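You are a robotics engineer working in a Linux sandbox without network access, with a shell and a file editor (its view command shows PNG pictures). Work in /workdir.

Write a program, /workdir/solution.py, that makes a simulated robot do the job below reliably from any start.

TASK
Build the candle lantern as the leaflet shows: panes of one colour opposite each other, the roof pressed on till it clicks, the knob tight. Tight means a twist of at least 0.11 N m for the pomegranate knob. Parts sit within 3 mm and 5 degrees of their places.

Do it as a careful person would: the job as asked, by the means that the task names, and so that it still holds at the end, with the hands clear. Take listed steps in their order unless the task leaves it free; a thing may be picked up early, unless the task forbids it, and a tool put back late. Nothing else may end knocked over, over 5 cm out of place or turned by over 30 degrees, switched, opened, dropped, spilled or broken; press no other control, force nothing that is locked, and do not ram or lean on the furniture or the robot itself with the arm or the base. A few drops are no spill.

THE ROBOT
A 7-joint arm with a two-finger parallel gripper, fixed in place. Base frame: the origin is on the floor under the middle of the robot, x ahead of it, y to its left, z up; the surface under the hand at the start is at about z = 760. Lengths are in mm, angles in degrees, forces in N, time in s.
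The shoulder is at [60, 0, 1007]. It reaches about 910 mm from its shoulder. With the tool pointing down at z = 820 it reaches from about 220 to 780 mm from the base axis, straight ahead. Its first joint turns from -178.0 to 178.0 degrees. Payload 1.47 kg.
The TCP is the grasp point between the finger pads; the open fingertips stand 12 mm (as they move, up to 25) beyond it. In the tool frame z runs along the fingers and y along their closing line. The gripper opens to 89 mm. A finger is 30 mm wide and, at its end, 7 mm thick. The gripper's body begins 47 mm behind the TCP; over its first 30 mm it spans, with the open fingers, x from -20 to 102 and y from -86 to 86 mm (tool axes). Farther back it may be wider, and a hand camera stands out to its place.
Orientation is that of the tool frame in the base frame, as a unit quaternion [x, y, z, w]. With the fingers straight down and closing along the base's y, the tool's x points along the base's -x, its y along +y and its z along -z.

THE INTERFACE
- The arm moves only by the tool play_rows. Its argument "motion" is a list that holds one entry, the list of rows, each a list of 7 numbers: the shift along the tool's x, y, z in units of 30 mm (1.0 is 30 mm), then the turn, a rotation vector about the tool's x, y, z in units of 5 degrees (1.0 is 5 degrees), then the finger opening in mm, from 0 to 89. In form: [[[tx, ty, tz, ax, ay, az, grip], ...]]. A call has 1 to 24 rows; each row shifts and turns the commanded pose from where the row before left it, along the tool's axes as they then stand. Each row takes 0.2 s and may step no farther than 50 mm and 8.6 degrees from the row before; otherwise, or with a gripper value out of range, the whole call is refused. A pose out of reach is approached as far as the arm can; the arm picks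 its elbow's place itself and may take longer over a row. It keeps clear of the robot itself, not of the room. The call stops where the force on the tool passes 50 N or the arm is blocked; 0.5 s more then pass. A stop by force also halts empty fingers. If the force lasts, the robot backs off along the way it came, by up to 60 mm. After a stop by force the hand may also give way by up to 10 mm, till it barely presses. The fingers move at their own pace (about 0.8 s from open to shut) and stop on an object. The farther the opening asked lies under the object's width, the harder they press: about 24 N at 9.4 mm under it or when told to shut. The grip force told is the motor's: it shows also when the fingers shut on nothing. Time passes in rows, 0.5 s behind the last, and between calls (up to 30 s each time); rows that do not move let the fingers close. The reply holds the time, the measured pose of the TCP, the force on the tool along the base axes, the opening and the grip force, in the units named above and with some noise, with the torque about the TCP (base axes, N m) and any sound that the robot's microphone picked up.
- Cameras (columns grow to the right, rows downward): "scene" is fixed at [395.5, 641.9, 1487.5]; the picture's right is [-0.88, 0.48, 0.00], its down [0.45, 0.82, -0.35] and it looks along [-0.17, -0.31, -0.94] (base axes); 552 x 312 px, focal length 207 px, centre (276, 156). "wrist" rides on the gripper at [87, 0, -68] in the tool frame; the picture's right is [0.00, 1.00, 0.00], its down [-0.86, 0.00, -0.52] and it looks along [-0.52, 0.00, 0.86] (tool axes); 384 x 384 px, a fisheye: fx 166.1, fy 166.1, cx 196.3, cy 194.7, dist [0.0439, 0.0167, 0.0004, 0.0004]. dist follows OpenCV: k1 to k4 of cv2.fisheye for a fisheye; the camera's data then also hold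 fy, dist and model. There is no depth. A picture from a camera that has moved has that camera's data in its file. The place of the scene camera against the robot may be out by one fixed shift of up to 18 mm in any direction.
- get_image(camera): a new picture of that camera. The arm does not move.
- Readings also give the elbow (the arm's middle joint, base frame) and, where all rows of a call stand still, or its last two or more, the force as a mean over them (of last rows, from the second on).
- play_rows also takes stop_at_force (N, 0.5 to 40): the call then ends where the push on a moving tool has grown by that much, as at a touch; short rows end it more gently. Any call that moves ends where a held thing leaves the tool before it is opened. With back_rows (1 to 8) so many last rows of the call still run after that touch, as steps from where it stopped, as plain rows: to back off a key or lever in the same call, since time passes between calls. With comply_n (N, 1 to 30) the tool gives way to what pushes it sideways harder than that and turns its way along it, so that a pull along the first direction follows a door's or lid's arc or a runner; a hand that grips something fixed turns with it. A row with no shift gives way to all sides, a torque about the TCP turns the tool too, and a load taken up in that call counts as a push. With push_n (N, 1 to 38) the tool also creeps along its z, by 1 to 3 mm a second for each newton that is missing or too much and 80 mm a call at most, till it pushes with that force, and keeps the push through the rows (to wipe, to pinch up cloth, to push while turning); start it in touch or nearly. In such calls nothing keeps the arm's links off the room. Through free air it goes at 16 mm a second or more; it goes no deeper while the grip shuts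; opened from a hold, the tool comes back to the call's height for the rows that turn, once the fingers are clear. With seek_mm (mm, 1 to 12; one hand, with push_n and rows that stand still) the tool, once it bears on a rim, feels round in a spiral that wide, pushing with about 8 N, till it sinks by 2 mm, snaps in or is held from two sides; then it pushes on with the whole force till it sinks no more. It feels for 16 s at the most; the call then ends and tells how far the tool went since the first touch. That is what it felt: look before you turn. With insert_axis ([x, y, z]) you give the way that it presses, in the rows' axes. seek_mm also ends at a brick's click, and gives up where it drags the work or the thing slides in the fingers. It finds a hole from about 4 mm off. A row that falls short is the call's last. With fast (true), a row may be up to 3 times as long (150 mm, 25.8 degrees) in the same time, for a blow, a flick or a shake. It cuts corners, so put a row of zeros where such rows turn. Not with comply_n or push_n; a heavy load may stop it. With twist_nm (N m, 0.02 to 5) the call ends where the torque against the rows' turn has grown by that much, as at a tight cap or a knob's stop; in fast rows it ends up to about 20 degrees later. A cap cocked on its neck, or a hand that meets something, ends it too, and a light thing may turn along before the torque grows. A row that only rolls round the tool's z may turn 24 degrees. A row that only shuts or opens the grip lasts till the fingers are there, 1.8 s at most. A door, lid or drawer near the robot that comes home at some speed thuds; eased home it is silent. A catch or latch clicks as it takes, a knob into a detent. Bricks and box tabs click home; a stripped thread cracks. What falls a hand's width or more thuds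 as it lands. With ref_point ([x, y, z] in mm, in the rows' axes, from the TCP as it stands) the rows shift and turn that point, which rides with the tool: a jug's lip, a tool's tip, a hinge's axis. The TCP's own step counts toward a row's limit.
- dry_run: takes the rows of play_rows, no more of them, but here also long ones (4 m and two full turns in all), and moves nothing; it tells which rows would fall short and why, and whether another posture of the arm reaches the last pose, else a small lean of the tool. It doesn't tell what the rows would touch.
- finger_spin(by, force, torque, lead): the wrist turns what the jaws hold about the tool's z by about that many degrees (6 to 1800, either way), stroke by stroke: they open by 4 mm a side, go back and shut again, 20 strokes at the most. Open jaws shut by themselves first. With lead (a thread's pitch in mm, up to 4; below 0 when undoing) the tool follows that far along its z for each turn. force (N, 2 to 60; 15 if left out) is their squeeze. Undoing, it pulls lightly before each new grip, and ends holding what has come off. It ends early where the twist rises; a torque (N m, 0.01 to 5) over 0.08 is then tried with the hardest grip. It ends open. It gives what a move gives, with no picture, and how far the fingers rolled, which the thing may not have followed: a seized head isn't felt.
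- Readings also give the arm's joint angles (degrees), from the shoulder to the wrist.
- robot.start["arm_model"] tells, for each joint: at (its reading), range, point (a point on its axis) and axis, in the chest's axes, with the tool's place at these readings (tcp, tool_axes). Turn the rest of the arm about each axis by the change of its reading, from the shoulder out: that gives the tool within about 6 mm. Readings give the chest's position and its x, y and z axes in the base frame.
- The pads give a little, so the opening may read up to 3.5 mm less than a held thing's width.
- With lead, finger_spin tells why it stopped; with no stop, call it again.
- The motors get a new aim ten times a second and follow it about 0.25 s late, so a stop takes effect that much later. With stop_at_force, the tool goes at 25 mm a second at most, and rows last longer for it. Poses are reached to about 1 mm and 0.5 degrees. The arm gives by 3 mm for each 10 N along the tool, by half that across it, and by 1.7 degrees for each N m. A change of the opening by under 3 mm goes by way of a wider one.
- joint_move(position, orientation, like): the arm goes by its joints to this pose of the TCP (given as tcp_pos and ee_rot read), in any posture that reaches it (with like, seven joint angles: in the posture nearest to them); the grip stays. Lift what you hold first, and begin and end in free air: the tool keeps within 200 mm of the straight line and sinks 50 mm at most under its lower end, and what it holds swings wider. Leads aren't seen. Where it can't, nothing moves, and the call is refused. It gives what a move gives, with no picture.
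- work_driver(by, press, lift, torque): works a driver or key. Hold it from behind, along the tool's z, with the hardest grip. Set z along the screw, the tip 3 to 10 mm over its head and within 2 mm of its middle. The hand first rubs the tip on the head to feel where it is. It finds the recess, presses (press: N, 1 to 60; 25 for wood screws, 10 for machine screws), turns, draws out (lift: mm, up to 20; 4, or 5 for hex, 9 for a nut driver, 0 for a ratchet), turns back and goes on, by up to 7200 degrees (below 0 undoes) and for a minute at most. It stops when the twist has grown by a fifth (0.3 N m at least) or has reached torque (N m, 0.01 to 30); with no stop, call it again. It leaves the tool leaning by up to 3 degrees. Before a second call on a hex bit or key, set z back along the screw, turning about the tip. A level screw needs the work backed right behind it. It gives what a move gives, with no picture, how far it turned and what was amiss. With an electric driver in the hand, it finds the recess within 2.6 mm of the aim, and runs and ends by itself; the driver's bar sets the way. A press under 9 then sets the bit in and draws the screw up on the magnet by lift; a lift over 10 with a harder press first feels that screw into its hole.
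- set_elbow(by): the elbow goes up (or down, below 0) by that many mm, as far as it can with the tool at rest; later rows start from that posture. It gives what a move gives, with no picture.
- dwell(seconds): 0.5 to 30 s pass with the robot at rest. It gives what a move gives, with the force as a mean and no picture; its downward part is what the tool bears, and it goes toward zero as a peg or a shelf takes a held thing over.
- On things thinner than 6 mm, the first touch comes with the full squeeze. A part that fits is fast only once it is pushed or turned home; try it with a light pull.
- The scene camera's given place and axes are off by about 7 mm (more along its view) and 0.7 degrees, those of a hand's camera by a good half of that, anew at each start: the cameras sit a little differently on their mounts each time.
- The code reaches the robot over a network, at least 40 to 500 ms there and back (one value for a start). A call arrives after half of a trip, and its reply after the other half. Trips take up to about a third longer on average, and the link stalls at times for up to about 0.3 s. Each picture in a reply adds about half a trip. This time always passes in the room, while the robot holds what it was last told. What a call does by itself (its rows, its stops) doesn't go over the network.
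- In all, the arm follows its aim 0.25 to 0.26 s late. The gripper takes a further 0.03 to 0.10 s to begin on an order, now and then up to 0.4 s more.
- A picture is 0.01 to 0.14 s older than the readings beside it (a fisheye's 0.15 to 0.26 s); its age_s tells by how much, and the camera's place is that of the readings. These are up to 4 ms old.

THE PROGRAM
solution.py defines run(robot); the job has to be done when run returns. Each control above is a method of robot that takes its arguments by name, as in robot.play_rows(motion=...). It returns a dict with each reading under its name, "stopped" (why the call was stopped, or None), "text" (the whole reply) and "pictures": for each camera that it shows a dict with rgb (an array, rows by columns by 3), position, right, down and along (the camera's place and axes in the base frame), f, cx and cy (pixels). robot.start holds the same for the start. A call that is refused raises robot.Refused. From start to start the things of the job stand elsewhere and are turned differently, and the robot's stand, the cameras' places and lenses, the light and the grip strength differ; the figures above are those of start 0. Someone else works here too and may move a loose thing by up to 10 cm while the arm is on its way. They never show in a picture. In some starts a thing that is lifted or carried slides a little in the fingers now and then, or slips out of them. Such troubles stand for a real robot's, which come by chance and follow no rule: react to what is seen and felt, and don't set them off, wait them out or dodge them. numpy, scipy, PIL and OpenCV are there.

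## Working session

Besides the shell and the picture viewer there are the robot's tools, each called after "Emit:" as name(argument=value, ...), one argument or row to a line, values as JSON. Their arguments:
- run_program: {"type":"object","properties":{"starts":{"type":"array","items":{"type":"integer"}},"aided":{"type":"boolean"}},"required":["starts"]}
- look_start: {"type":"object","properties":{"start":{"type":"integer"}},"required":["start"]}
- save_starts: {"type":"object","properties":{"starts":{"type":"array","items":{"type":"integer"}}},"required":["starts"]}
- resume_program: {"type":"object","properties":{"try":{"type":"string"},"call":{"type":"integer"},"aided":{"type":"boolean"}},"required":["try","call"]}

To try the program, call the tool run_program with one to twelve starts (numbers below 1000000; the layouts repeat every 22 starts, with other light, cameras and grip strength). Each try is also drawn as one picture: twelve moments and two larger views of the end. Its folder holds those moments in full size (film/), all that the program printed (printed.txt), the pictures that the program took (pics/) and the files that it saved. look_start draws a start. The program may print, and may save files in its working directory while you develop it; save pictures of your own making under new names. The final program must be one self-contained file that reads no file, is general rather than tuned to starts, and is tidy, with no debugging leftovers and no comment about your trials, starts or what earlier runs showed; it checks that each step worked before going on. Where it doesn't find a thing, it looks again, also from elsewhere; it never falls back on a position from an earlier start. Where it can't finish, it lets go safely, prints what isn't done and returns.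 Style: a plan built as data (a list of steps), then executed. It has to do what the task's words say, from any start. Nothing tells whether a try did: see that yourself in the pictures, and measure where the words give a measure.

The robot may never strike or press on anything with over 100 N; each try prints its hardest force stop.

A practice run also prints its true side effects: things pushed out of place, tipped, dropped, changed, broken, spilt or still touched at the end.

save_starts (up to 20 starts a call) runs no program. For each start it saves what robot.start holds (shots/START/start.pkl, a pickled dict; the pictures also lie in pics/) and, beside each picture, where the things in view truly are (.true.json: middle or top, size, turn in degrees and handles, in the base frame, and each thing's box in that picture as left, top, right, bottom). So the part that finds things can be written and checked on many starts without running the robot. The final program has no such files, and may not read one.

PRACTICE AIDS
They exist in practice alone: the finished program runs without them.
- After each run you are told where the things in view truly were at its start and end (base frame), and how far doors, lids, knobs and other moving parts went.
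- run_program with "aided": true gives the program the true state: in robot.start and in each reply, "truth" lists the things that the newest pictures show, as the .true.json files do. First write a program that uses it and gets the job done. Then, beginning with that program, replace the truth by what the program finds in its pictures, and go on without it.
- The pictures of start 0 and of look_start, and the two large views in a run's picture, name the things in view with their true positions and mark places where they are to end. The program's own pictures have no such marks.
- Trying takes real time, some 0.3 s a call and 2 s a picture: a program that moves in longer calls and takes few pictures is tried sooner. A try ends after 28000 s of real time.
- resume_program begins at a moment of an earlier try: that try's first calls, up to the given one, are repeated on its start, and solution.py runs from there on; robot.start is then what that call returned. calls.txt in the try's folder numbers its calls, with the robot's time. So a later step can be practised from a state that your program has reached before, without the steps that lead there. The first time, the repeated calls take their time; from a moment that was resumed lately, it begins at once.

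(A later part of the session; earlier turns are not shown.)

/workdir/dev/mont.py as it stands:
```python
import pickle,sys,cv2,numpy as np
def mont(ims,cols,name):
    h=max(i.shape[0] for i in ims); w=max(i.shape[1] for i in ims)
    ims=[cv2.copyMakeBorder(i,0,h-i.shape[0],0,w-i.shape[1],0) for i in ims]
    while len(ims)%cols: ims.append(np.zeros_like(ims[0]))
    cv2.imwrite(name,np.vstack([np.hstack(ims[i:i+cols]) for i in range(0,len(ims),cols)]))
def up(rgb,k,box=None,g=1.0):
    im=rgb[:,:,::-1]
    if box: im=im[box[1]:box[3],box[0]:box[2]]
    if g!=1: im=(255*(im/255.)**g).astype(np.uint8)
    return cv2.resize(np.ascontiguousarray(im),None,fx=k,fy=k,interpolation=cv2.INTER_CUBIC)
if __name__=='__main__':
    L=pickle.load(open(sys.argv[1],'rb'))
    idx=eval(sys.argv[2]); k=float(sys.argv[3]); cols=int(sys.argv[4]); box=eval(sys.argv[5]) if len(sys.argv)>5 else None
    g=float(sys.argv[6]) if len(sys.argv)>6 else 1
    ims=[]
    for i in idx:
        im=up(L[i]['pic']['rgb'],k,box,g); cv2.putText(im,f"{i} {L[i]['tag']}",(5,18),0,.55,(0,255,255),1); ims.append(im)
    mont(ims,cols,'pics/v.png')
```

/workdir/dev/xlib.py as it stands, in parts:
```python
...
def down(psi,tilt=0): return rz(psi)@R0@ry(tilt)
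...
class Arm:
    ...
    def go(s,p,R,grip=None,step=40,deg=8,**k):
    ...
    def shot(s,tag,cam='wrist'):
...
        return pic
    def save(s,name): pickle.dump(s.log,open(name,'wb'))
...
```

View /workdir/pics/v.png

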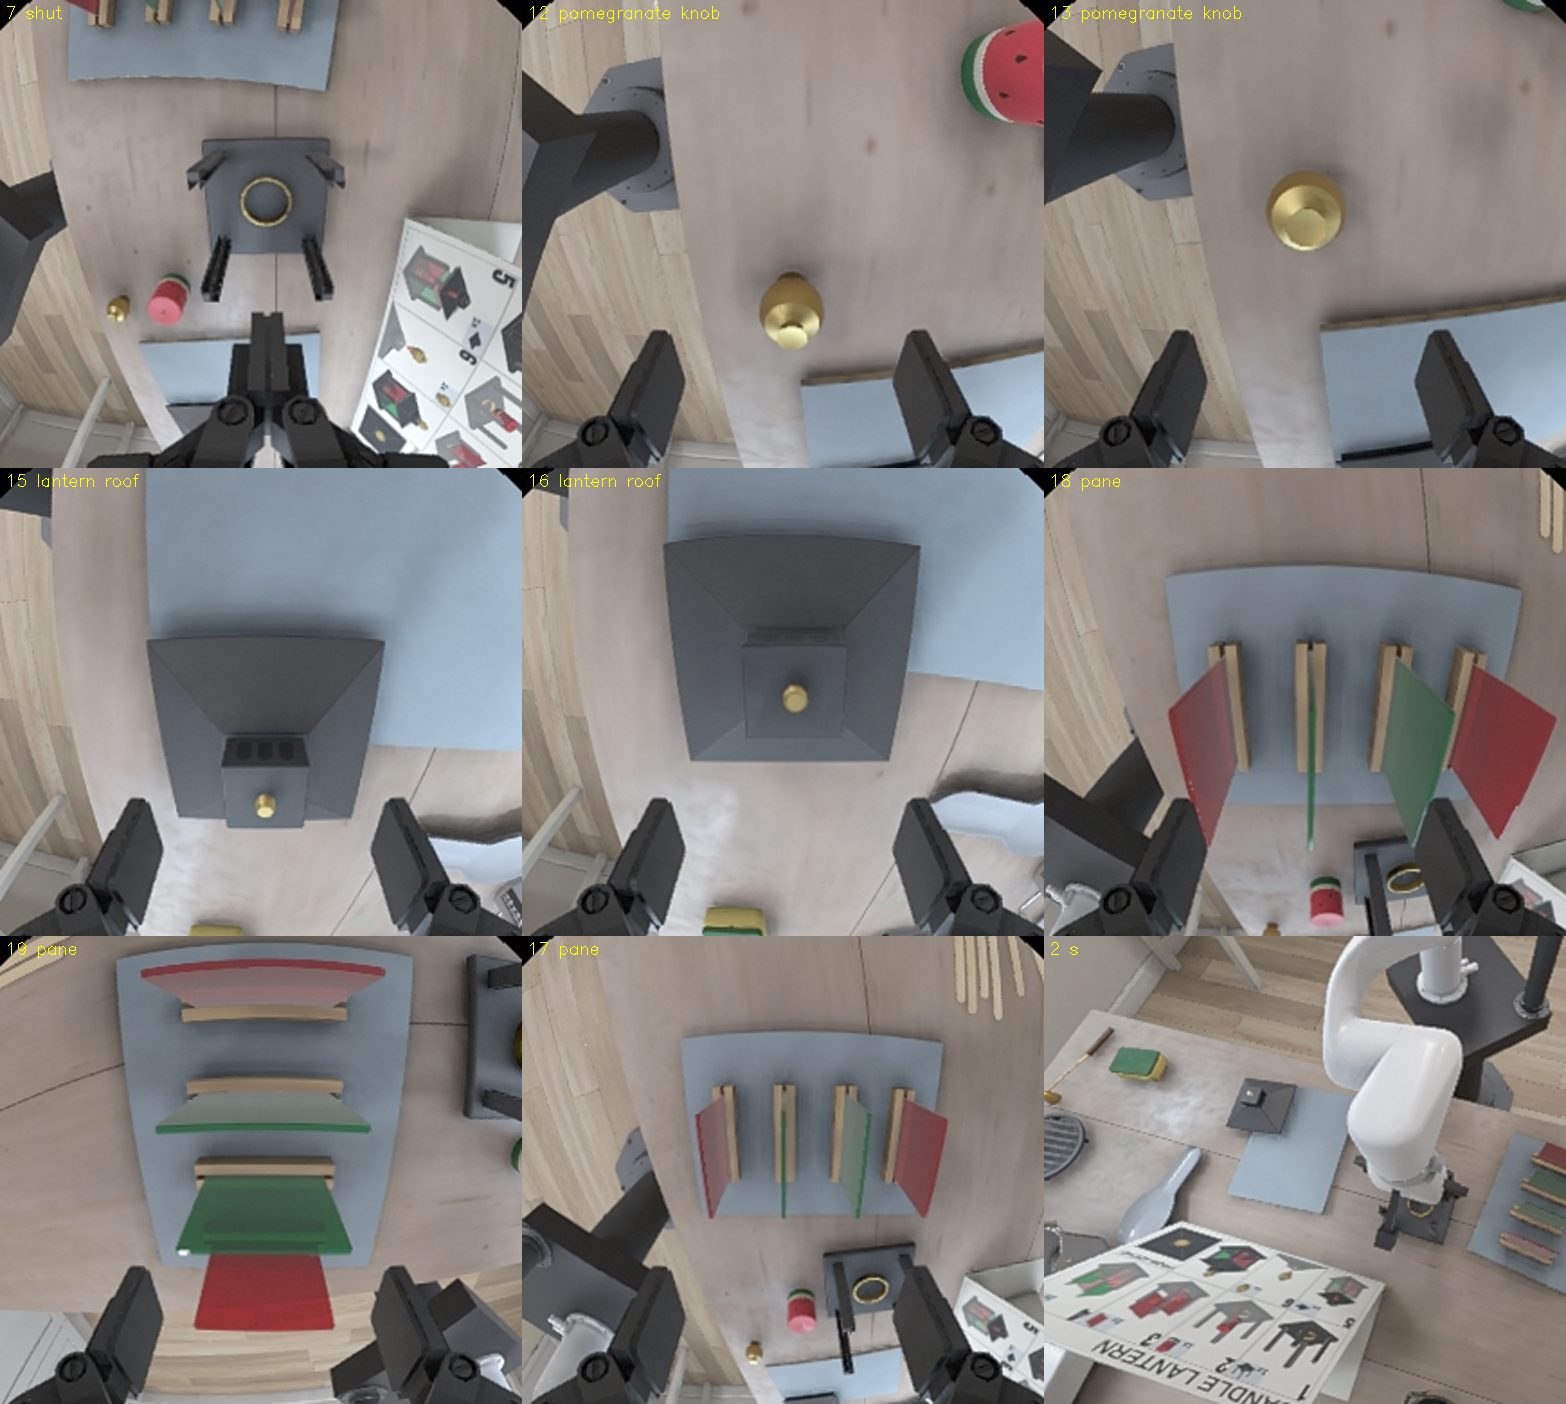

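```bash
cd /workdir && python3 - <<'E'
import sys; sys.path.insert(0,'dev')
from mont import *
L=pickle.load(open('runs/005_start0/e1.pkl','rb'))
ims=[up(L[5]['pic']['rgb'],4,(90,5,300,200),0.5),up(L[6]['pic']['rgb'],4,(160,0,360,150),0.5)]
mont(ims,2,'pics/v.png')
E
```

```text
(no output)
```

View /workdir/pics/v.png

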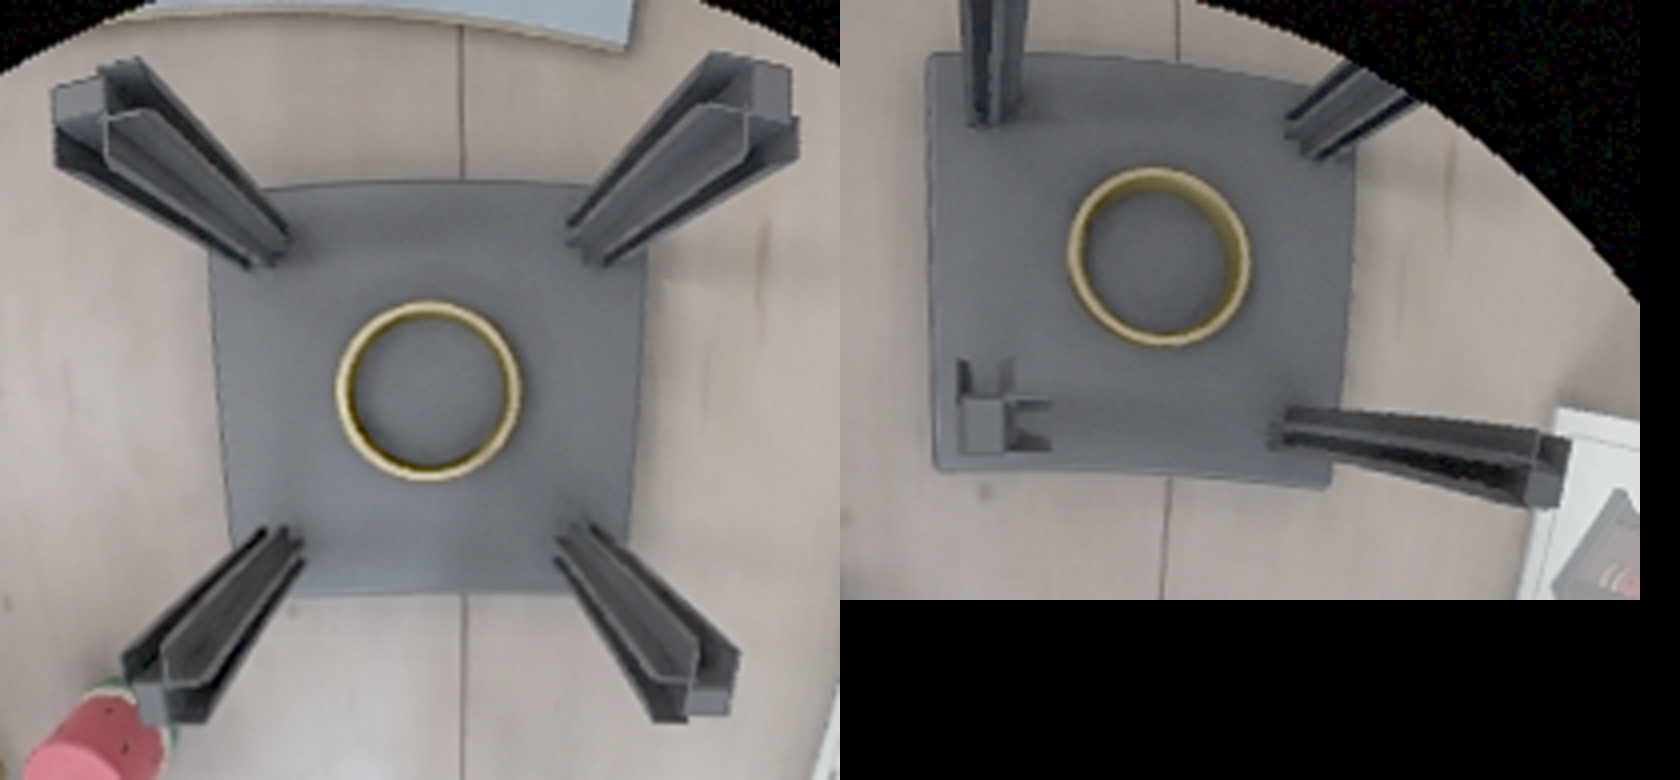

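```bash
cd /workdir && cat > dev/e2.py <<'E'
def run(robot):
    a=Arm(robot)
    T={t['name']+str(i if 'pane' in t['name'] else ''):t for i,t in enumerate(robot.start['truth']['things'] if isinstance(robot.start['truth'],dict) else robot.start['truth'])}
    F=np.array(T['lantern frame']['centre']); y=T['lantern frame']['yaw']
    cp,cR=a.p.copy(),a.R.copy()
    play0=a.play
    def play(rows,**k):
        nonlocal cp,cR
        mp,mR=a.p.copy(),a.R.copy()
        for r in rows:
            cp=cp+cR@np.array(r[:3])*30; cR=cR@Rot.from_rotvec(np.array(r[3:6])*5,degrees=True).as_matrix()
            mp=mp+mR@np.array(r[:3])*30; mR=mR@Rot.from_rotvec(np.array(r[3:6])*5,degrees=True).as_matrix()
        d=play0(rows,**k)
        print(len(rows),'persist',a.p-cp,Rot.from_matrix(a.R@cR.T).as_rotvec(degrees=True),'rebase',a.p-mp,Rot.from_matrix(a.R@mR.T).as_rotvec(degrees=True))
        return d
    a.play=play
    a.go([F[0],F[1],1020],down(y)); a.shot('f')
    for dpsi,h,dx,tilt in ((0,910,0,0),(45,930,40,0),(90,905,60,0),(135,950,0,0),(90,930,0,20),(0,930,0,-20),(-45,910,50,0),(-90,905,87,0),(-135,930,0,0)):
        R=down(y+dpsi); a.go(np.array([F[0],F[1],h])-R@[dx,0,0],down(y+dpsi,tilt)); a.play([[0,0,0,0,0,0,89]]); a.shot('f')
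    P=np.array([F[0],F[1],930.]); R=down(y)
    print('servo')
    for i in range(5): a.go(P,R)
    print('down')
    for i in range(8): a.play([[0,0,3/30,0,0,0,89]])
    print('side')
    for i in range(6): a.play([[0,.5/30,0,0,0,0,89]])
    for i in range(6): a.play([[0,-.5/30,0,0,0,0,89]])
    a.go([450,330,1060],down(-45-90+180+30,0))
    a.go([450,330,1060],down(-45+90+10,0))
    a.go([500,360,1060],down(-45+90+10,25)); a.shot('leaf'); print(a.d['text'])
    a.save('e2.pkl')
E
cat dev/xlib.py dev/e2.py > solution.py
```

```text
(no output)
```

Emit:
run_program(
  starts=[0],
  aided=true,
)

```text
start 0: the program ran to its end; ended at 73 s after 58 calls; force stops 0; side effects: none; picture: runs/006_start0/film.png
truly, at the start (base frame, mm): lantern frame middle [372.0, 486.0, 819.0], turned -136.0 degrees; lantern candle middle [368.0, 326.0, 786.0], turned -156.0 degrees; red glass pane middle [103.0, 552.0, 821.0], turned -53.0 degrees; green glass pane middle [149.0, 587.0, 821.0], turned -53.0 degrees; red glass pane middle [242.0, 657.0, 821.0], turned -53.0 degrees; green glass pane middle [196.0, 622.0, 821.0], turned -53.0 degrees; lantern roof middle [571.0, 130.0, 802.0], turned -38.0 degrees; pomegranate knob middle [328.0, 256.0, 780.0], turned 146.0 degrees; glass pane board middle [173.0, 604.0, 773.0], turned -53.0 degrees
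truly, at the end (base frame, mm): lantern frame middle [372.0, 486.0, 819.0], turned -136.0 degrees; lantern candle middle [368.0, 326.0, 786.0], turned -156.0 degrees; red glass pane middle [103.0, 552.0, 821.0], turned -53.0 degrees; green glass pane middle [149.0, 587.0, 821.0], turned -53.0 degrees; red glass pane middle [242.0, 657.0, 821.0], turned -53.0 degrees; green glass pane middle [196.0, 622.0, 821.0], turned -53.0 degrees; lantern roof middle [571.0, 130.0, 802.0], turned -38.0 degrees; pomegranate knob middle [328.0, 256.0, 780.0], turned 146.0 degrees; lantern roof board middle [542.0, 243.0, 764.0], turned -41.0 degrees; lantern leaflet middle [714.0, 502.0, 893.0], turned -45.0 degrees
  0.05  0.28] rebase [ 0.09  0.2  -0.  ] [0. 0. 0.]
1 persist [-0.36 -0.44 -0.29] [ 0.09 -0.02  0.28] rebase [-0.11  0.3   0.7 ] [ 0.15 -0.06  0.  ]
1 persist [-0.37 -0.44 -0.69] [-0.06  0.05  0.28] rebase [-0.01 -0.   -0.4 ] [-0.15  0.06 -0.  ]
1 persist [-0.48 -0.44 -0.19] [-0.06  0.05  0.28] rebase [-0.11  0.    0.5 ] [0. 0. 0.]
1 persist [-0.29 -0.44 -0.39] [-0.06  0.05  0.28] rebase [ 0.19  0.   -0.2 ] [0. 0. 0.]
1 persist [-0.9  -0.94 -0.79] [ 0.09 -0.02  0.28] rebase [-0.61 -0.5  -0.4 ] [ 0.15 -0.06  0.  ]
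1 persist [-0.71 -0.84 -0.79] [ 0.09 -0.02  0.28] rebase [ 0.19  0.1  -0.  ] [0. 0. 0.]
side
1 persist [ 0.14 -0.78 -0.39] [ 0.09 -0.02  0.28] rebase [0.85 0.06 0.4 ] [0. 0. 0.]
1 persist [-0.31 -0.42 -0.49] [ 0.09 -0.02  0.28] rebase [-0.45  0.36 -0.1 ] [0. 0. 0.]
1 persist [-0.05 -0.65 -0.69] [ 0.09 -0.02  0.28] rebase [ 0.25 -0.24 -0.2 ] [0. 0. 0.]
1 persist [-0.4  -0.19 -0.69] [ 0.09 -0.02  0.28] rebase [-0.35  0.46 -0.  ] [0. 0. 0.]
1 persist [ 0.26 -0.33 -0.39] [ 0.09 -0.02  0.28] rebase [ 0.65 -0.14  0.3 ] [0. 0. 0.]
1 persist [-0.19  0.03 -0.4 ] [ 0.09 -0.02  0.28] rebase [-0.45  0.36 -0.  ] [0. 0. 0.]
1 persist [ 0.16 -0.33 -0.39] [ 0.09 -0.02  0.28] rebase [ 0.35 -0.36  0.  ] [0. 0. 0.]
1 persist [ 0.5  -0.69 -0.39] [ 0.09 -0.02  0.28] rebase [ 0.35 -0.36  0.  ] [0. 0. 0.]
1 persist [-0.15 -0.45 -0.69] [ 0.09 -0.02  0.28] rebase [-0.65  0.24 -0.3 ] [0. 0. 0.]
1 persist [ 0.29 -0.92 -0.59] [ 0.09 -0.02  0.28] rebase [ 0.45 -0.46  0.1 ] [0. 0. 0.]
1 persist [ 0.04  0.12 -0.59] [ 0.09 -0.02  0.28] rebase [-0.25  1.04  0.  ] [0. 0. 0.]
1 persist [ 0.49 -0.34 -0.59] [ 0.09 -0.02  0.28] rebase [ 0.45 -0.46  0.  ] [0. 0. 0.]
19 persist [-1.39 -1.11 -0.82] [ 0.16 -0.11  0.01] rebase [-2.6 -0.9  0. ] [ 0.07 -0.09 -0.27]
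3 persist [-0.19 -0.61 -0.11] [ 0.16 -0.11  0.03] rebase [1.2 0.5 0.7] [0.   0.   0.03]
4 persist [-10.21  -6.18  -0.53] [ 4.15 -2.61  0.3 ] rebase [-10.   -5.6  -0.6] [ 3.99 -2.5   0.27]
time_s: 72.3
tcp_pos: [490.0, 354.4, 1059.4]
ee_rot: [-0.457, 0.872, -0.08, -0.157]
force: [-0.3, -0.1, 0.5]
wrist_torque: [0.0, 0.01, -0.05]
gripper_width: 88.8
grip_force: 0.0
joint angles: [53.7, 51.3, -43.4, 29.2, 25.0, 124.3, 154.3]
elbow: [235.0, 182.9, 1161.9]
out of reach, approached as far as the arm can: row 4 (row 4: the arm is stretched; short by 11.0 mm and 5.0 degrees)
joints allow a turn about the tool's z of: [20.0, -340.0]
chest position: [-0.0, -0.0, 1007.0]
chest axes: [[1.0, -0.0001, 0.0], [0.0001, 1.0, 0.0], [0.0, 0.0, 1.0]]
```

```bash
cd /workdir && head -32 runs/006_start0/printed.txt; python3 dev/mont.py runs/006_start0/e2.pkl "[10]" 3.5 1 "(40,0,350,230)"
```

```text
17 persist [0.7 0.9 1.2] [ 0.26 -0.02 -0.1 ] rebase [0.7 0.9 1.2] [ 0.26 -0.02 -0.1 ]
3 persist [ 1.54 -0.5  -0.41] [ 0.11  0.04 -0.05] rebase [ 0.8 -1.9 -1.6] [-0.15  0.06  0.05]
1 persist [ 1.34 -0.7  -0.41] [ 0.21  0.09 -0.05] rebase [-0.2 -0.2  0. ] [ 0.11  0.04 -0.  ]
6 persist [-0.76 -0.39 -0.34] [-0.03  0.01 -0.02] rebase [-2.1   0.39  0.2 ] [-0.24 -0.08  0.03]
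1 persist [ 0.14 -0.69  0.66] [ 0.13  0.01 -0.02] rebase [ 0.9 -0.3  1. ] [ 0.16 -0.    0.  ]
6 persist [0.85 0.31 0.14] [-0.13 -0.01  0.08] rebase [ 0.72  0.96 -0.5 ] [-0.26 -0.02  0.1 ]
1 persist [0.85 0.11 0.24] [-0.13 -0.01 -0.18] rebase [ 0.  -0.2  0.1] [ 0.   -0.   -0.26]
6 persist [ 1.08 -1.25 -1.56] [-0.36 -0.12  0.02] rebase [ 0.1 -1.6 -1.7] [-0.23 -0.11  0.2 ]
1 persist [ 0.78 -1.35 -1.06] [-0.24 -0.12 -0.1 ] rebase [-0.3 -0.1  0.5] [ 0.11 -0.   -0.11]
9 persist [ 0.32 -0.23  0.14] [-0.09  0.21 -0.12] rebase [-0.5  1.2  1.2] [ 0.16  0.33 -0.02]
1 persist [ 0.32 -0.23 -0.06] [-0.07  0.2  -0.01] rebase [ 0.   0.  -0.2] [ 0.02 -0.01  0.1 ]
17 persist [ 0.32 -0.43  0.04] [ 0.16 -0.34 -0.01] rebase [ 0.  -0.2  0.1] [ 0.23 -0.54  0.01]
1 persist [ 0.02 -0.23 -0.46] [ 0.12 -0.23 -0.01] rebase [-0.3  0.2 -0.5] [-0.04  0.1  -0.01]
9 persist [ 1.39 -0.86 -0.46] [ 0.12 -0.12  0.07] rebase [ 1.29 -0.67  0.2 ] [0.   0.11 0.08]
1 persist [-0.11  0.14 -0.66] [ 0.12 -0.12  0.07] rebase [-1.5  1.  -0.2] [0. 0. 0.]
6 persist [ 0.06 -0.14  0.14] [-0.09 -0.03  0.02] rebase [ 0.24 -0.28  0.7 ] [-0.21  0.09 -0.05]
1 persist [ 0.26 -0.34 -0.26] [-0.05  0.08  0.17] rebase [ 0.2 -0.2 -0.4] [0.05 0.11 0.15]
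6 persist [-0.03 -0.14 -0.39] [ 0.11 -0.09  0.03] rebase [-0.5  0.  -0.1] [ 0.16 -0.16 -0.13]
1 persist [ 0.07 -0.14 -0.39] [ 0.03 -0.17  0.03] rebase [0.1 0.  0. ] [-0.08 -0.08 -0.  ]
servo
17 persist [-0.23 -0.04 -0.79] [-0.1   0.15  0.19] rebase [-0.3  0.1 -0.4] [-0.13  0.32  0.16]
1 persist [-0.32  0.16 -0.99] [ 0.03 -0.17  0.24] rebase [-0.1  0.2 -0.2] [ 0.13 -0.32  0.05]
1 persist [-0.12  0.26 -1.39] [ 0.11 -0.38  0.29] rebase [ 0.2  0.1 -0.4] [ 0.09 -0.21  0.05]
1 persist [-0.43 -0.64 -0.79] [0.01 0.2  0.23] rebase [-0.3 -0.9  0.6] [-0.11  0.57 -0.06]
1 persist [ 0.37  0.36 -0.59] [ 0.09 -0.02  0.28] rebase [0.8 1.  0.2] [ 0.09 -0.21  0.05]
down
1 persist [-0.34 -0.94 -0.99] [-0.06  0.05  0.28] rebase [-0.71 -1.3  -0.4 ] [-0.15  0.06 -0.  ]
1 persist [-0.25 -0.74 -0.99] [-0.06  0.05  0.28] rebase [ 0.09  0.2  -0.  ] [0. 0. 0.]
1 persist [-0.36 -0.44 -0.29] [ 0.09 -0.02  0.28] rebase [-0.11  0.3   0.7 ] [ 0.15 -0.06  0.  ]
1 persist [-0.37 -0.44 -0.69] [-0.06  0.05  0.28] rebase [-0.01 -0.   -0.4 ] [-0.15  0.06 -0.  ]
1 persist [-0.48 -0.44 -0.19] [-0.06  0.05  0.28] rebase [-0.11  0.    0.5 ] [0. 0. 0.]
1 persist [-0.29 -0.44 -0.39] [-0.06  0.05  0.28] rebase [ 0.19  0.   -0.2 ] [0. 0. 0.]
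```

View /workdir/pics/v.png

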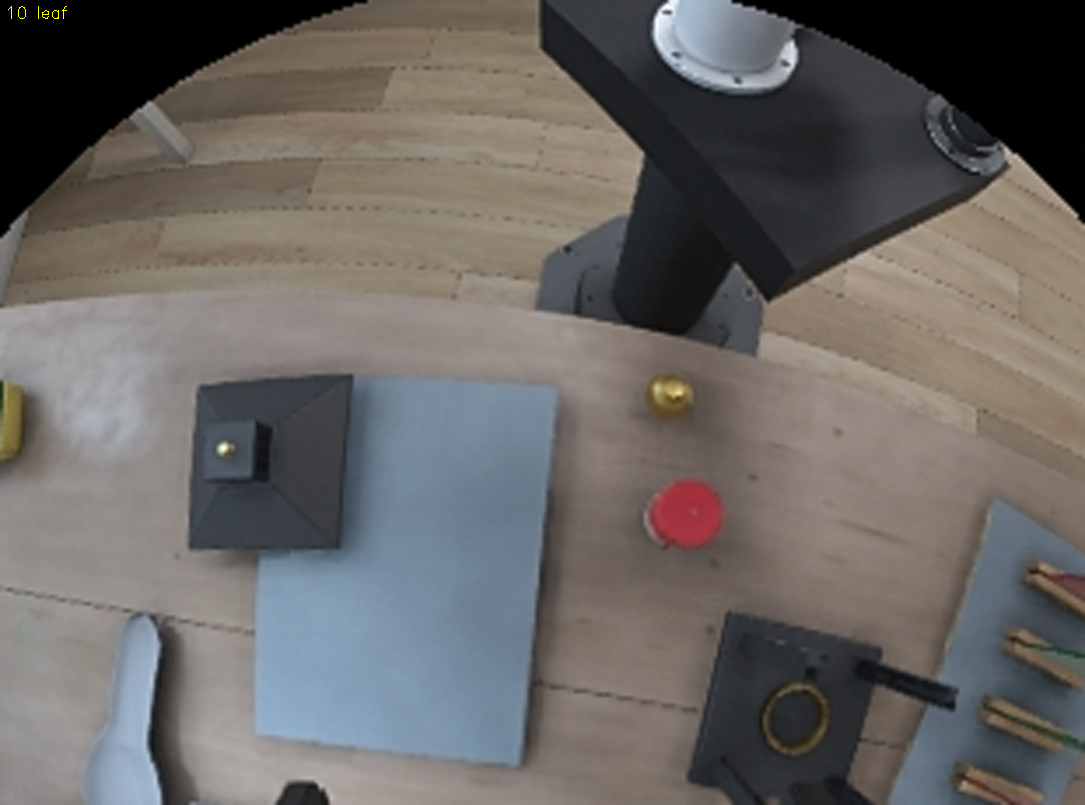

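```bash
cd /workdir && cat > dev/vis0.py <<'E'
import numpy as np, cv2, pickle
from scipy.spatial.transform import Rotation as Rot
from scipy.ndimage import map_coordinates, gaussian_filter1d
np.set_printoptions(precision=2, suppress=True, linewidth=160)
def rz(a): return Rot.from_euler('z',a,degrees=True).as_matrix()
def rv(v): return Rot.from_rotvec(v,degrees=True).as_matrix()
class Shot:
    def __init__(s,e):
        pic=e['pic']; s.e=e; s.rgb=pic['rgb']; s.c0=np.array(pic['position'],float)
        u,_,v=np.linalg.svd(np.array([pic['right'],pic['down'],pic['along']],float).T); s.A0=u@v
        s.f=np.array([pic['f'],pic['fy']]); s.pp=np.array([pic['cx'],pic['cy']]); s.k=np.array(pic['dist'])
        s.lum=s.rgb.astype(np.float32)@np.float32([.3,.5,.2])
    def pose(s,m): return s.c0+s.A0@m[:3], s.A0@rv(m[3:6])
    def proj(s,P,m):
        c,A=s.pose(m); q=(P-c)@A; r=np.hypot(q[...,0],q[...,1])+1e-9; t=np.arctan2(r,q[...,2]); t2=t*t
        td=t*(1+t2*(s.k[0]+t2*(s.k[1]+t2*(s.k[2]+t2*s.k[3]))))
        return q[...,:2]*(td/r)[...,None]*s.f+s.pp
    def ray(s,uv,m):
        c,A=s.pose(m); x=(np.array(uv,float)-s.pp)/s.f; td=np.linalg.norm(x,axis=-1)+1e-9; t=td.copy()
        for _ in range(12):
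            t2=t*t; t=td/(1+t2*(s.k[0]+t2*(s.k[1]+t2*(s.k[2]+t2*s.k[3]))))
        return c,np.concatenate([x*(np.sin(t)/td)[...,None],np.cos(t)[...,None]],-1)@A.T
    def ortho(s,m,o,ex,ey,half,res):
        g=np.arange(-half,half+1e-6,res); X,Y=np.meshgrid(g,g)
        uv=s.proj(o+X[...,None]*ex+Y[...,None]*ey,m).astype(np.float32)
        return cv2.remap(s.rgb,uv[...,0],uv[...,1],cv2.INTER_CUBIC)
def box(x0,x1,y0,y1,z0,z1): return np.array([[x,y,z] for x in(x0,x1) for y in(y0,y1) for z in(z0,z1)],float)
def outline(s,m,parts,step=2.5,gap=3):
    c,A=s.pose(m); V=np.vstack(parts); w=V.mean(0)-c; w/=np.linalg.norm(w)
    e1=np.cross(w,A[:,1]); e1/=np.linalg.norm(e1); B=np.array([e1,np.cross(w,e1),w]).T
    q=(V-c)@B; g=q[:,:2]/q[:,2:]; uv=s.proj(V,m); hulls=[]; o=0
    for p in parts:
        hulls.append(o+cv2.convexHull(g[o:o+len(p)].astype(np.float32),returnPoints=False)[:,0]); o+=len(p)
    I,J,T,K=[],[],[],[]
    for k,h in enumerate(hulls):
        h2=np.roll(h,-1); L=np.linalg.norm(uv[h]-uv[h2],axis=1); cs=np.r_[0,np.cumsum(L)]
        d=np.arange(step/2,cs[-1],step); e=np.searchsorted(cs,d,side='right')-1
        I+=list(h[e]);J+=list(h2[e]);T+=list((d-cs[e])/L[e]);K+=[k]*len(e)
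    I,J,T,K=map(np.array,(I,J,T,K)); P=V[I]+(V[J]-V[I])*T[:,None]
    u=s.proj(P,m); t=s.proj(P+(V[J]-V[I])*.01,m)-u; t/=np.linalg.norm(t,axis=1)[:,None]+1e-12
    n=np.c_[t[:,1],-t[:,0]]
    cen=np.array([s.proj(p.mean(0),m) for p in parts])[K]
    for k in range(len(parts)):
        if np.sum(((u-cen)*n)[K==k])<0: n[K==k]*=-1
    keep=np.ones(len(I),bool)
    for dd in (.3,gap/2,gap):
        r=s.ray(u+n*dd,m)[1]@B; r=r[:,:2]/r[:,2:]
        for k,h in enumerate(hulls):
            a=g[h]; b=np.roll(a,-1,0)-a
            cr=b[None,:,0]*(r[:,None,1]-a[None,:,1])-b[None,:,1]*(r[:,None,0]-a[None,:,0])
            keep&=~(((cr>=0).all(1)|(cr<=0).all(1))&(K!=k))
    keep&=np.linalg.norm(u-192,axis=1)<186
    return I[keep],J[keep],T[keep],u[keep],n[keep]
def measure(img,u,n,L,minc=8):
    d=np.arange(-L-1.5,L+1.51,.25); q=u[:,None]+n[:,None]*d[None,:,None]
    pr=map_coordinates(img,[q[...,1],q[...,0]],order=1,mode='nearest')
    g=gaussian_filter1d(pr,2.5,axis=1,order=1,mode='nearest')*4
    sc=g*np.exp(-.5*(d/(L+.5))**2); sc[:,:5]=0; sc[:,-5:]=0
    pk=np.zeros_like(sc,bool); pk[:,1:-1]=(g[:,1:-1]>=g[:,:-2])&(g[:,1:-1]>g[:,2:])
    sc=np.where(pk,sc,0); i=np.clip(sc.argmax(1),1,len(d)-2); r=np.arange(len(u))
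    a,b,c=g[r,i-1],g[r,i],g[r,i+1]
    off=d[i]+.25*.5*(a-c)/np.minimum(a-2*b+c,-1e-6)
    return off,(sc[r,i]>0)&(b>minc)
def fit(shots,build,x,sig,img=lambda s:s.lum,sched=(8,6,4,3,2,2,1.5,1.5),minc=8,verbose=False):
    x=np.array(x,float); x0=x.copy(); sig=np.array(sig,float); free=np.where(sig>0)[0]
    for L in sched:
        obs=[]
        for s in shots:
            I,J,T,u,n=outline(s,x[:6],build(x,s)); off,ok=measure(img(s),u,n,L,minc)
            obs.append((s,I[ok],J[ok],T[ok],(u+n*off[:,None])[ok],n[ok]))
        def res(x):
            o=[]
            for s,I,J,T,u,n in obs:
                V=np.vstack(build(x,s)); o.append(((s.proj(V[I]+(V[J]-V[I])*T[:,None],x[:6])-u)*n).sum(1)+x[6])
            return np.concatenate(o)
        for it in range(3):
            r=res(x); Jm=np.array([(res(x+np.eye(len(x))[k]*.01)-r)/.01 for k in free]).T
            w=1/(1+(r/(L/4))**2)**2/.3**2
            H=Jm.T@(Jm*w[:,None])+np.diag(1/sig[free]**2)
            x[free]-=np.linalg.solve(H,Jm.T@(w*r)+(x-x0)[free]/sig[free]**2)
    r=res(x); sd=np.zeros(len(x)); sd[free]=np.sqrt(np.diag(np.linalg.inv(H)))
    print('n',len(r),'med',np.median(abs(r)),'inl',np.mean(abs(r)<.5))
    return x,sd
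def draw(s,m,parts,k=4,pad=12,g=.6):
    I,J,T,u,n=outline(s,m,parts,step=2); uv=s.proj(np.vstack(parts),m)
    x0,y0=np.clip(uv.min(0)-pad,0,383).astype(int); x1,y1=np.clip(uv.max(0)+pad,0,383).astype(int)
    im=cv2.resize((255*(s.rgb[y0:y1,x0:x1,::-1]/255.)**g).astype(np.uint8),None,fx=k,fy=k,interpolation=cv2.INTER_CUBIC)
    for p in u: cv2.circle(im,tuple(np.round(((p-[x0,y0]+.5)*k-.5)*16).astype(int)),14,(255,0,255),-1,cv2.LINE_AA,4)
    return im
E
cat > dev/g1.py <<'E'
import sys; sys.path.insert(0,'dev')
from vis0 import *; from mont import mont
L=pickle.load(open('runs/006_start0/e2.pkl','rb'))[:10]+[e for i,e in enumerate(pickle.load(open('runs/005_start0/e1.pkl','rb'))) if i in(0,1,3,4,5,6)]
S=[Shot(e) for e in L]
def build(x,s=None):
    X,Y,Z,yaw,hb,h0,a,b,fl,H,fw,fh=x[7:19]
    parts=[box(-hb,hb,-hb,hb,0,h0)]
    for k in range(4):
        R=rz(90*k)
        parts+= [box(a,b,a,b,h0,H)@R.T, box(fl,a,a+fw,b-fw,h0,fh)@R.T, box(a+fw,b-fw,fl,a,h0,fh)@R.T]
    return [p@rz(yaw).T+[X,Y,Z] for p in parts]
x=[0]*7+[372,486,760,-136,62.5,10,43,51,36,119,0,119]
sig=[4,4,4,.5,.5,.5,0, 5,5,0,2, 0,0,0,0,0,0,0,0]
x,sd=fit(S,build,x,sig)
sig=[4,4,4,.5,.5,.5,.3, 5,5,3,2, 3,3,3,3,3,3,1,3]
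x,sd=fit(S,build,x,sig,sched=(4,3,2,2,1.5,1.5)); print(x);print(sd)
np.save('dev/x0.npy',x)
mont([draw(S[i],x[:6],build(x),3.5) for i in (1,2,5,6)],2,'pics/v.png')
E
time python3 dev/g1.py
```

```text
n 3313 med 0.3532406127460525 inl 0.5897977663748868
n 3578 med 0.16089512708311982 inl 0.9097261039686976
[  -0.95    1.73   -1.07    0.12   -0.05   -0.1    -0.11  371.32  485.81  766.19 -135.39   62.74    4.65   42.48   51.06   37.77  112.66   -0.06  112.25]
[0.03 0.07 0.1  0.01 0.01 0.01 0.03 0.01 0.01 0.38 0.02 0.05 0.43 0.07 0.03 0.03 0.4  0.03 0.4 ]
real	0m10.959s
user	0m12.307s
sys	0m0.584s
```

View /workdir/pics/v.png

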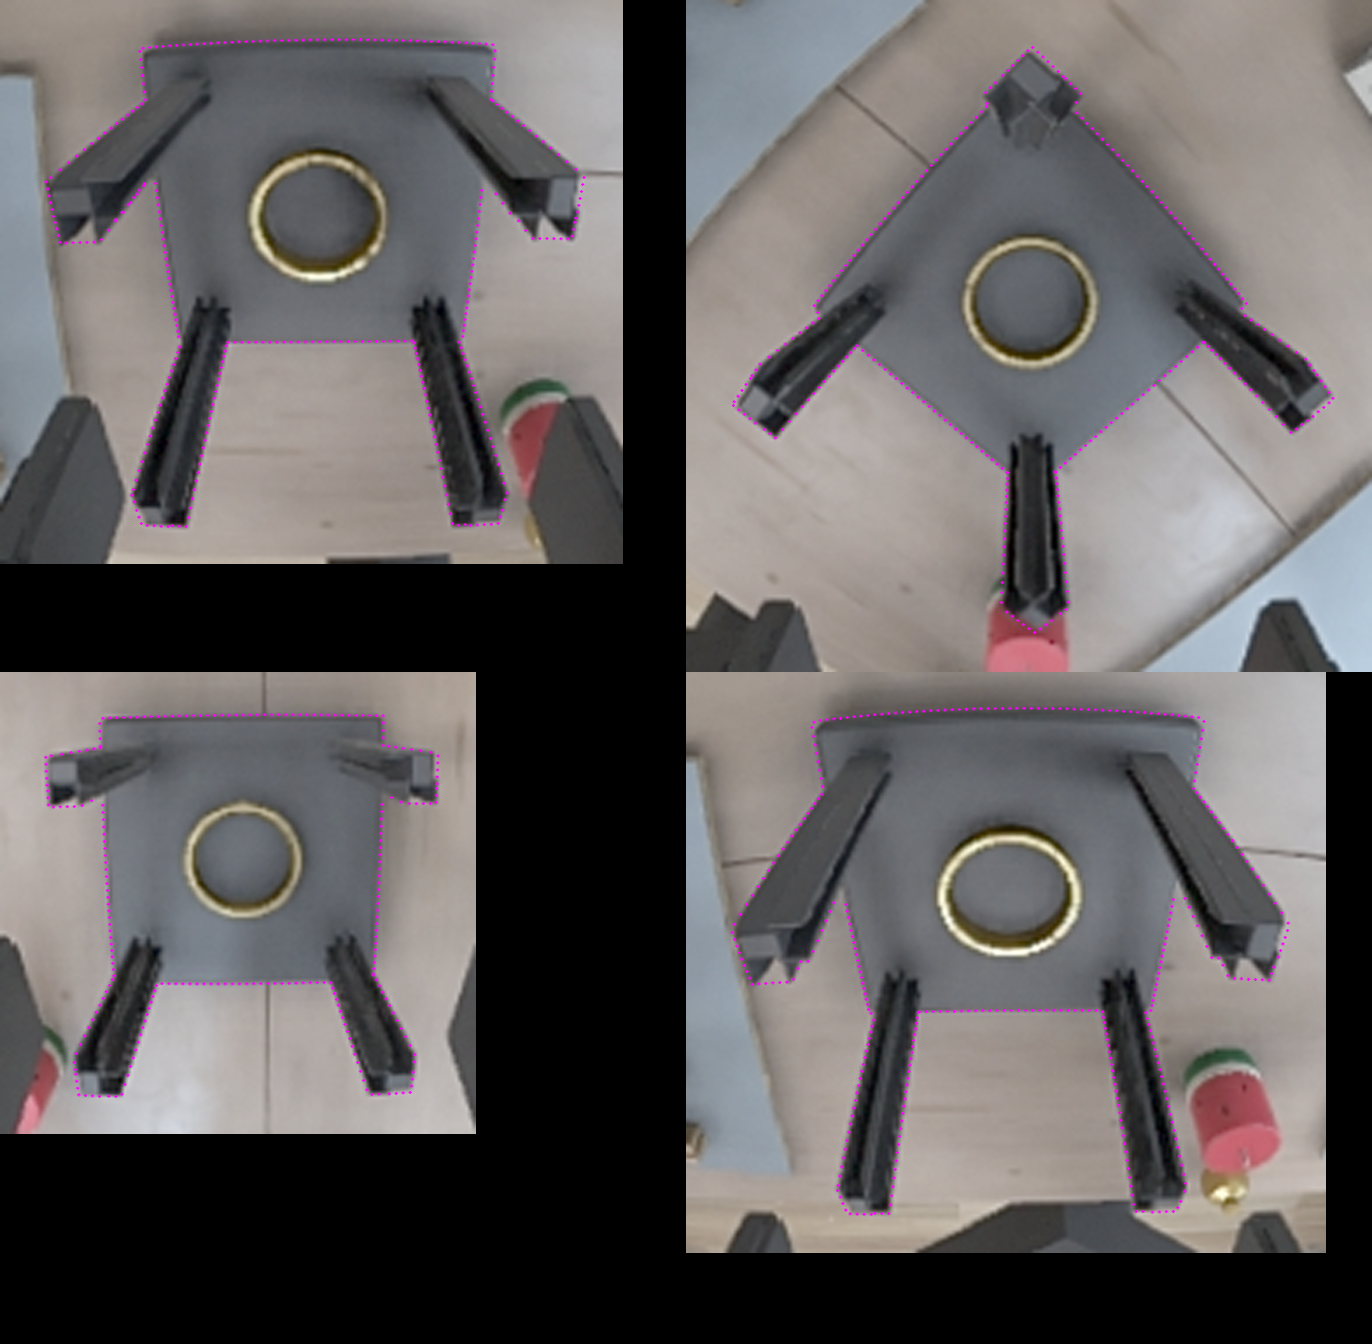

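```bash
cd /workdir && cat > dev/xlib.py <<'E'
import pickle, time
import numpy as np, cv2
from scipy.spatial.transform import Rotation as Rot
np.set_printoptions(precision=2, suppress=True, linewidth=160)
R0=np.diag([-1.,1.,-1.])
def rz(a): return Rot.from_euler('z',a,degrees=True).as_matrix()
def ry(a): return Rot.from_euler('y',a,degrees=True).as_matrix()
def rx(a): return Rot.from_euler('x',a,degrees=True).as_matrix()
def down(psi,tilt=0): return rz(psi)@R0@ry(tilt)
def wrap(a,p=360): return (a+p/2)%p-p/2
def azim(p): return np.degrees(np.arctan2(p[1],p[0]-60))
def best_psi(p,psi,period):
    return azim(p)+180+wrap(psi-azim(p)-180,period)
class Arm:
    def __init__(s,robot):
        s.r=robot; s.T={}; s.note(robot.start); s.grip=float(min(89,robot.start['gripper_width'])); s.log=[]; s.cp,s.cR=s.p.copy(),s.R.copy()
    def truth(s,d):
        t=d.get('truth') or []
        t=t['things'] if isinstance(t,dict) else t
        pn=[x for x in t if x['name'].endswith('glass pane')]
        if len(pn)==4: s.panes=pn
        for x in t: s.T[x['name']]=x
    def note(s,d):
        s.truth(d); s.d=d; s.p=np.array(d['tcp_pos'],float); s.R=Rot.from_quat(d['ee_rot']).as_matrix(); s.q=np.array(d['joint angles']); return d
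    def psi(s): return np.degrees(np.arctan2(-s.R[0,1],s.R[1,1]))
    def rows(s,poses,grip):
        p,R=s.cp,s.cR; out=[]
        for p2,R2 in poses:
            out.append([*map(float,R.T@(p2-p)/30),*map(float,Rot.from_matrix(R.T@R2).as_rotvec(degrees=True)/5),float(grip)])
            p,R=p2,R2
        return out
    def play(s,rows,**k):
        d=s.note(s.r.play_rows(motion=[rows],**k))
        for r in rows:
            s.cp=s.cp+s.cR@np.array(r[:3])*30; s.cR=s.cR@Rot.from_rotvec(np.array(r[3:6])*5,degrees=True).as_matrix()
        s.grip=rows[-1][6]
        if d['stopped'] or 'push_n' in k or 'comply_n' in k or 'out of reach' in d['text']: s.sync()
        return d
    def sync(s): s.cp,s.cR=s.p.copy(),s.R.copy()
    def still(s,n,grip=None,**k): return s.play([[0,0,0,0,0,0,s.grip if grip is None else grip]]*n,**k)
    def say(s,tag):
        d=s.d; ex=[l for l in d['text'].split('\n') if l.split(':')[0] not in('time_s','tcp_pos','ee_rot','force','wrist_torque','gripper_width','grip_force','joint angles','elbow','chest position','chest axes',"joints allow a turn about the tool's z of")]
        print(f"{tag}: t{d['time_s']} p{s.p} F{d['force']} M{d['wrist_torque']} w{d['gripper_width']} g{d['grip_force']}",' | '.join(ex))
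    def go(s,p,R=None,grip=None,step=40,deg=8,**k):
        p=np.array(p,float)
        if R is None: R=s.cR
        if grip is not None: s.grip=grip
        psi0=np.degrees(np.arctan2(-s.cR[0,1],s.cR[1,1])); psi1=np.degrees(np.arctan2(-R[0,1],R[1,1]))
        dj1=wrap(azim(p)-azim(s.p))
        d=wrap(psi1-psi0)
        d=min((d,d+360,d-360),key=lambda x:abs(s.q[6]+dj1-x)) if abs(s.q[6]+dj1-d)>178 else d
        T0=rz(-psi0)@s.cR; T1=rz(-psi1)@R; rv=Rot.from_matrix(T0.T@T1).as_rotvec()
        n=int(max(1,np.ceil(np.linalg.norm(p-s.cp)/step),np.ceil((abs(d)+np.degrees(np.linalg.norm(rv)))/deg)))
        p0=s.cp.copy()
        poses=[(p0+(p-p0)*i/n, rz(psi0+d*i/n)@T0@Rot.from_rotvec(rv*i/n).as_matrix()) for i in range(1,n+1)]
        for i in range(0,n,24):
            r=s.play(s.rows(poses[i:i+24],s.grip),**k)
            if r['stopped'] or 'out of reach' in r['text']: s.say('stopped'); break
        return r
    def shot(s,tag,cam='wrist'):
        d=s.r.get_image(camera=cam); pic=d['pictures'][cam]; s.truth(d)
        s.log.append(dict(tag=tag,p=s.p,R=s.R,pic=pic,w=s.d['gripper_width'],truth=d.get('truth')))
        return pic
    def save(s,name): pickle.dump(s.log,open(name,'wb'))
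    def cam_at(s,c,R): return s.go(np.array(c,float)-R@[87,0,-68],R)
    def at(s,n): return np.array(s.T[n]['centre'],float)
E
cat > dev/e3.py <<'E'
def run(robot):
    a=Arm(robot)
    a.go([400,300,1080],down(best_psi([400,300],0,1))); a.shot('all'); a.shot('all','scene')
    F=a.at('lantern frame'); y=best_psi(F,a.T['lantern frame']['yaw'],90)
    a.go([F[0],F[1],1020],down(y)); a.shot('f')
    for dpsi,h,dx,tilt in ((0,910,0,0),(90,905,60,0),(45,930,0,20),(0,930,0,-20),(-90,905,87,0)):
        R=down(y+dpsi); a.go(np.array([F[0],F[1],h])-R@[dx,0,0],down(y+dpsi,tilt)); a.shot('f')
    R=down(y); a.cam_at(np.r_[F[:2],1000]+R@[-47,47,0],R); a.cam_at(np.r_[F[:2],925]+R@[-47,47,0],R); a.shot('post')
    a.cam_at(np.r_[F[:2],925]+R@[-47,20,0],R); a.shot('post')
    a.cam_at(np.r_[F[:2],925]+R@[-20,47,0],R); a.shot('post')
    a.go(np.r_[a.cp[:2],1000])
    for n,h in (('lantern candle',840),('pomegranate knob',825),('lantern roof',860)):
        P=a.at(n); psi=best_psi(P,0,1)
        a.go([P[0],P[1],1000],down(psi),grip=89); a.shot(n); P=a.at(n); print(a.T[n])
        if n=='lantern roof': psi=best_psi(P,a.T[n]['yaw'],90)
        near=np.linalg.norm((P-a.at('lantern frame'))[:2])<190
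        for dp,dx in ((0,0),(90,0),(90,50),(-60,0)):
            R=down(psi+dp); a.go(np.array([P[0],P[1],905])-R@[dx,0,0],R)
            if not near: a.go(np.r_[a.cp[:2],h])
            a.shot(n); a.go(np.r_[a.cp[:2],905])
        a.go([P[0],P[1],1000])
    P=np.array(a.panes[1]['centre']); psi=best_psi(P,a.panes[1]['yaw'],180)
    a.go([P[0],P[1],1000],down(psi)); a.shot('pane')
    for dp in (0,45,90,-45,-90):
        a.go([P[0],P[1],900],down(psi+dp)); a.shot('pane')
    a.go([P[0],P[1],1000])
    a.save('e3.pkl')
E
cat dev/xlib.py dev/e3.py > solution.py
```

```text
(no output)
```

Emit:
run_program(
  starts=[8,15],
  aided=true,
)

```text
start 8: the program ran to its end; ended at 140 s after 89 calls; force stops 0; side effects: none; picture: runs/007_start8/film.png
truly, at the start (base frame, mm): lantern frame middle [408.0, 193.0, 819.0], turned 116.0 degrees; lantern candle middle [337.0, -212.0, 790.0], turned 74.0 degrees; red glass pane middle [356.0, 463.0, 821.0], turned -88.0 degrees; green glass pane middle [414.0, 466.0, 821.0], turned -88.0 degrees; red glass pane middle [530.0, 471.0, 821.0], turned -88.0 degrees; green glass pane middle [472.0, 468.0, 821.0], turned -88.0 degrees; lantern roof middle [490.0, -100.0, 802.0], turned -82.0 degrees; pomegranate knob middle [453.0, 39.0, 775.0], turned 159.0 degrees; glass pane board middle [443.0, 467.0, 773.0], turned -88.0 degrees
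truly, at the end (base frame, mm): lantern frame middle [408.0, 193.0, 819.0], turned 116.0 degrees; lantern candle middle [337.0, -212.0, 790.0], turned 74.0 degrees; red glass pane middle [356.0, 463.0, 821.0], turned -88.0 degrees; green glass pane middle [414.0, 466.0, 821.0], turned -88.0 degrees; red glass pane middle [530.0, 471.0, 821.0], turned -88.0 degrees; green glass pane middle [472.0, 468.0, 821.0], turned -88.0 degrees; lantern roof middle [490.0, -100.0, 802.0], turned -82.0 degrees; pomegranate knob middle [453.0, 39.0, 775.0], turned 159.0 degrees; glass pane board middle [443.0, 467.0, 773.0], turned -88.0 degrees; craft stick middle [620.0, 635.0, 761.0], turned -92.0 degrees; craft stick middle [633.0, 624.0, 761.0], turned -92.0 degrees; craft stick middle [647.0, 641.0, 761.0], turned -90.0 degrees; craft stick middle [662.0, 619.0, 761.0], turned -88.0 degrees; craft stick middle [687.0, 647.0, 761.0], turned -81.0 degrees
truly, parts that move: left hot plate heat dial turns from 210 (shut) to 0 (open) degrees: 210 at the start, 210 to 210 on the way, 210 at the end
{'name': 'lantern candle', 'centre': [337.0, -212.0, 790.0], 'size': [40.0, 40.0, 52.0], 'yaw': 74.0, 'tilt': 15, 'foot_top_z': [759.0, 822.0]}
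{'name': 'pomegranate knob', 'centre': [453.0, 39.0, 775.0], 'size': [30.0, 30.0, 40.0], 'yaw': 159.0, 'tilt': 73, 'foot_top_z': [752.0, 798.0]}
{'name': 'lantern roof', 'centre': [490.0, -100.0, 802.0], 'size': [120.0, 120.0, 66.0], 'yaw': -82.0, 'tilt': 0, 'foot_top_z': [769.0, 835.0]}

start 15: the program ran to its end; ended at 108 s after 85 calls; force stops 0; side effects: none; picture: runs/007_start15/film.png
truly, at the start (base frame, mm): lantern frame middle [277.0, 365.0, 819.0], turned 50.0 degrees; lantern candle middle [325.0, 282.0, 780.0], turned -130.0 degrees; red glass pane middle [115.0, 592.0, 821.0], turned -70.0 degrees; green glass pane middle [170.0, 612.0, 821.0], turned -70.0 degrees; red glass pane middle [279.0, 652.0, 821.0], turned -70.0 degrees; green glass pane middle [224.0, 632.0, 821.0], turned -70.0 degrees; lantern roof middle [531.0, 263.0, 802.0], turned 154.0 degrees; pomegranate knob middle [401.0, 389.0, 780.0], turned 95.0 degrees; glass pane board middle [197.0, 622.0, 773.0], turned -70.0 degrees
truly, at the end (base frame, mm): lantern frame middle [277.0, 365.0, 819.0], turned 50.0 degrees; lantern candle middle [325.0, 282.0, 780.0], turned -130.0 degrees; red glass pane middle [115.0, 592.0, 821.0], turned -70.0 degrees; green glass pane middle [170.0, 612.0, 821.0], turned -70.0 degrees; red glass pane middle [279.0, 652.0, 821.0], turned -70.0 degrees; green glass pane middle [224.0, 632.0, 821.0], turned -70.0 degrees; lantern roof middle [531.0, 263.0, 802.0], turned 154.0 degrees; pomegranate knob middle [401.0, 389.0, 780.0], turned 95.0 degrees; glass pane board middle [197.0, 622.0, 773.0], turned -70.0 degrees; craft stick middle [147.0, 889.0, 761.0], turned -46.0 degrees; craft stick middle [130.0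, 887.0, 761.0], turned -47.0 degrees; craft stick middle [171.0, 906.0, 761.0], turned -43.0 degrees; craft stick middle [145.0, 911.0, 761.0], turned -45.0 degrees; craft stick middle [169.0, 943.0, 761.0], turned -36.0 degrees; craft stick middle [224.0, 953.0, 761.0], turned -21.0 degrees; silicone spatula middle [461.0, 878.0, 854.0], turned 118.0 degrees
{'name': 'lantern candle', 'centre': [325.0, 282.0, 780.0], 'size': [40.0, 40.0, 52.0], 'yaw': -130.0, 'tilt': 90, 'foot_top_z': [757.0, 803.0]}
{'name': 'pomegranate knob', 'centre': [401.0, 389.0, 780.0], 'size': [30.0, 30.0, 40.0], 'yaw': 95.0, 'tilt': 0, 'foot_top_z': [760.0, 800.0]}
{'name': 'lantern roof', 'centre': [531.0, 263.0, 802.0], 'size': [120.0, 120.0, 66.0], 'yaw': 154.0, 'tilt': 0, 'foot_top_z': [769.0, 835.0]}
```

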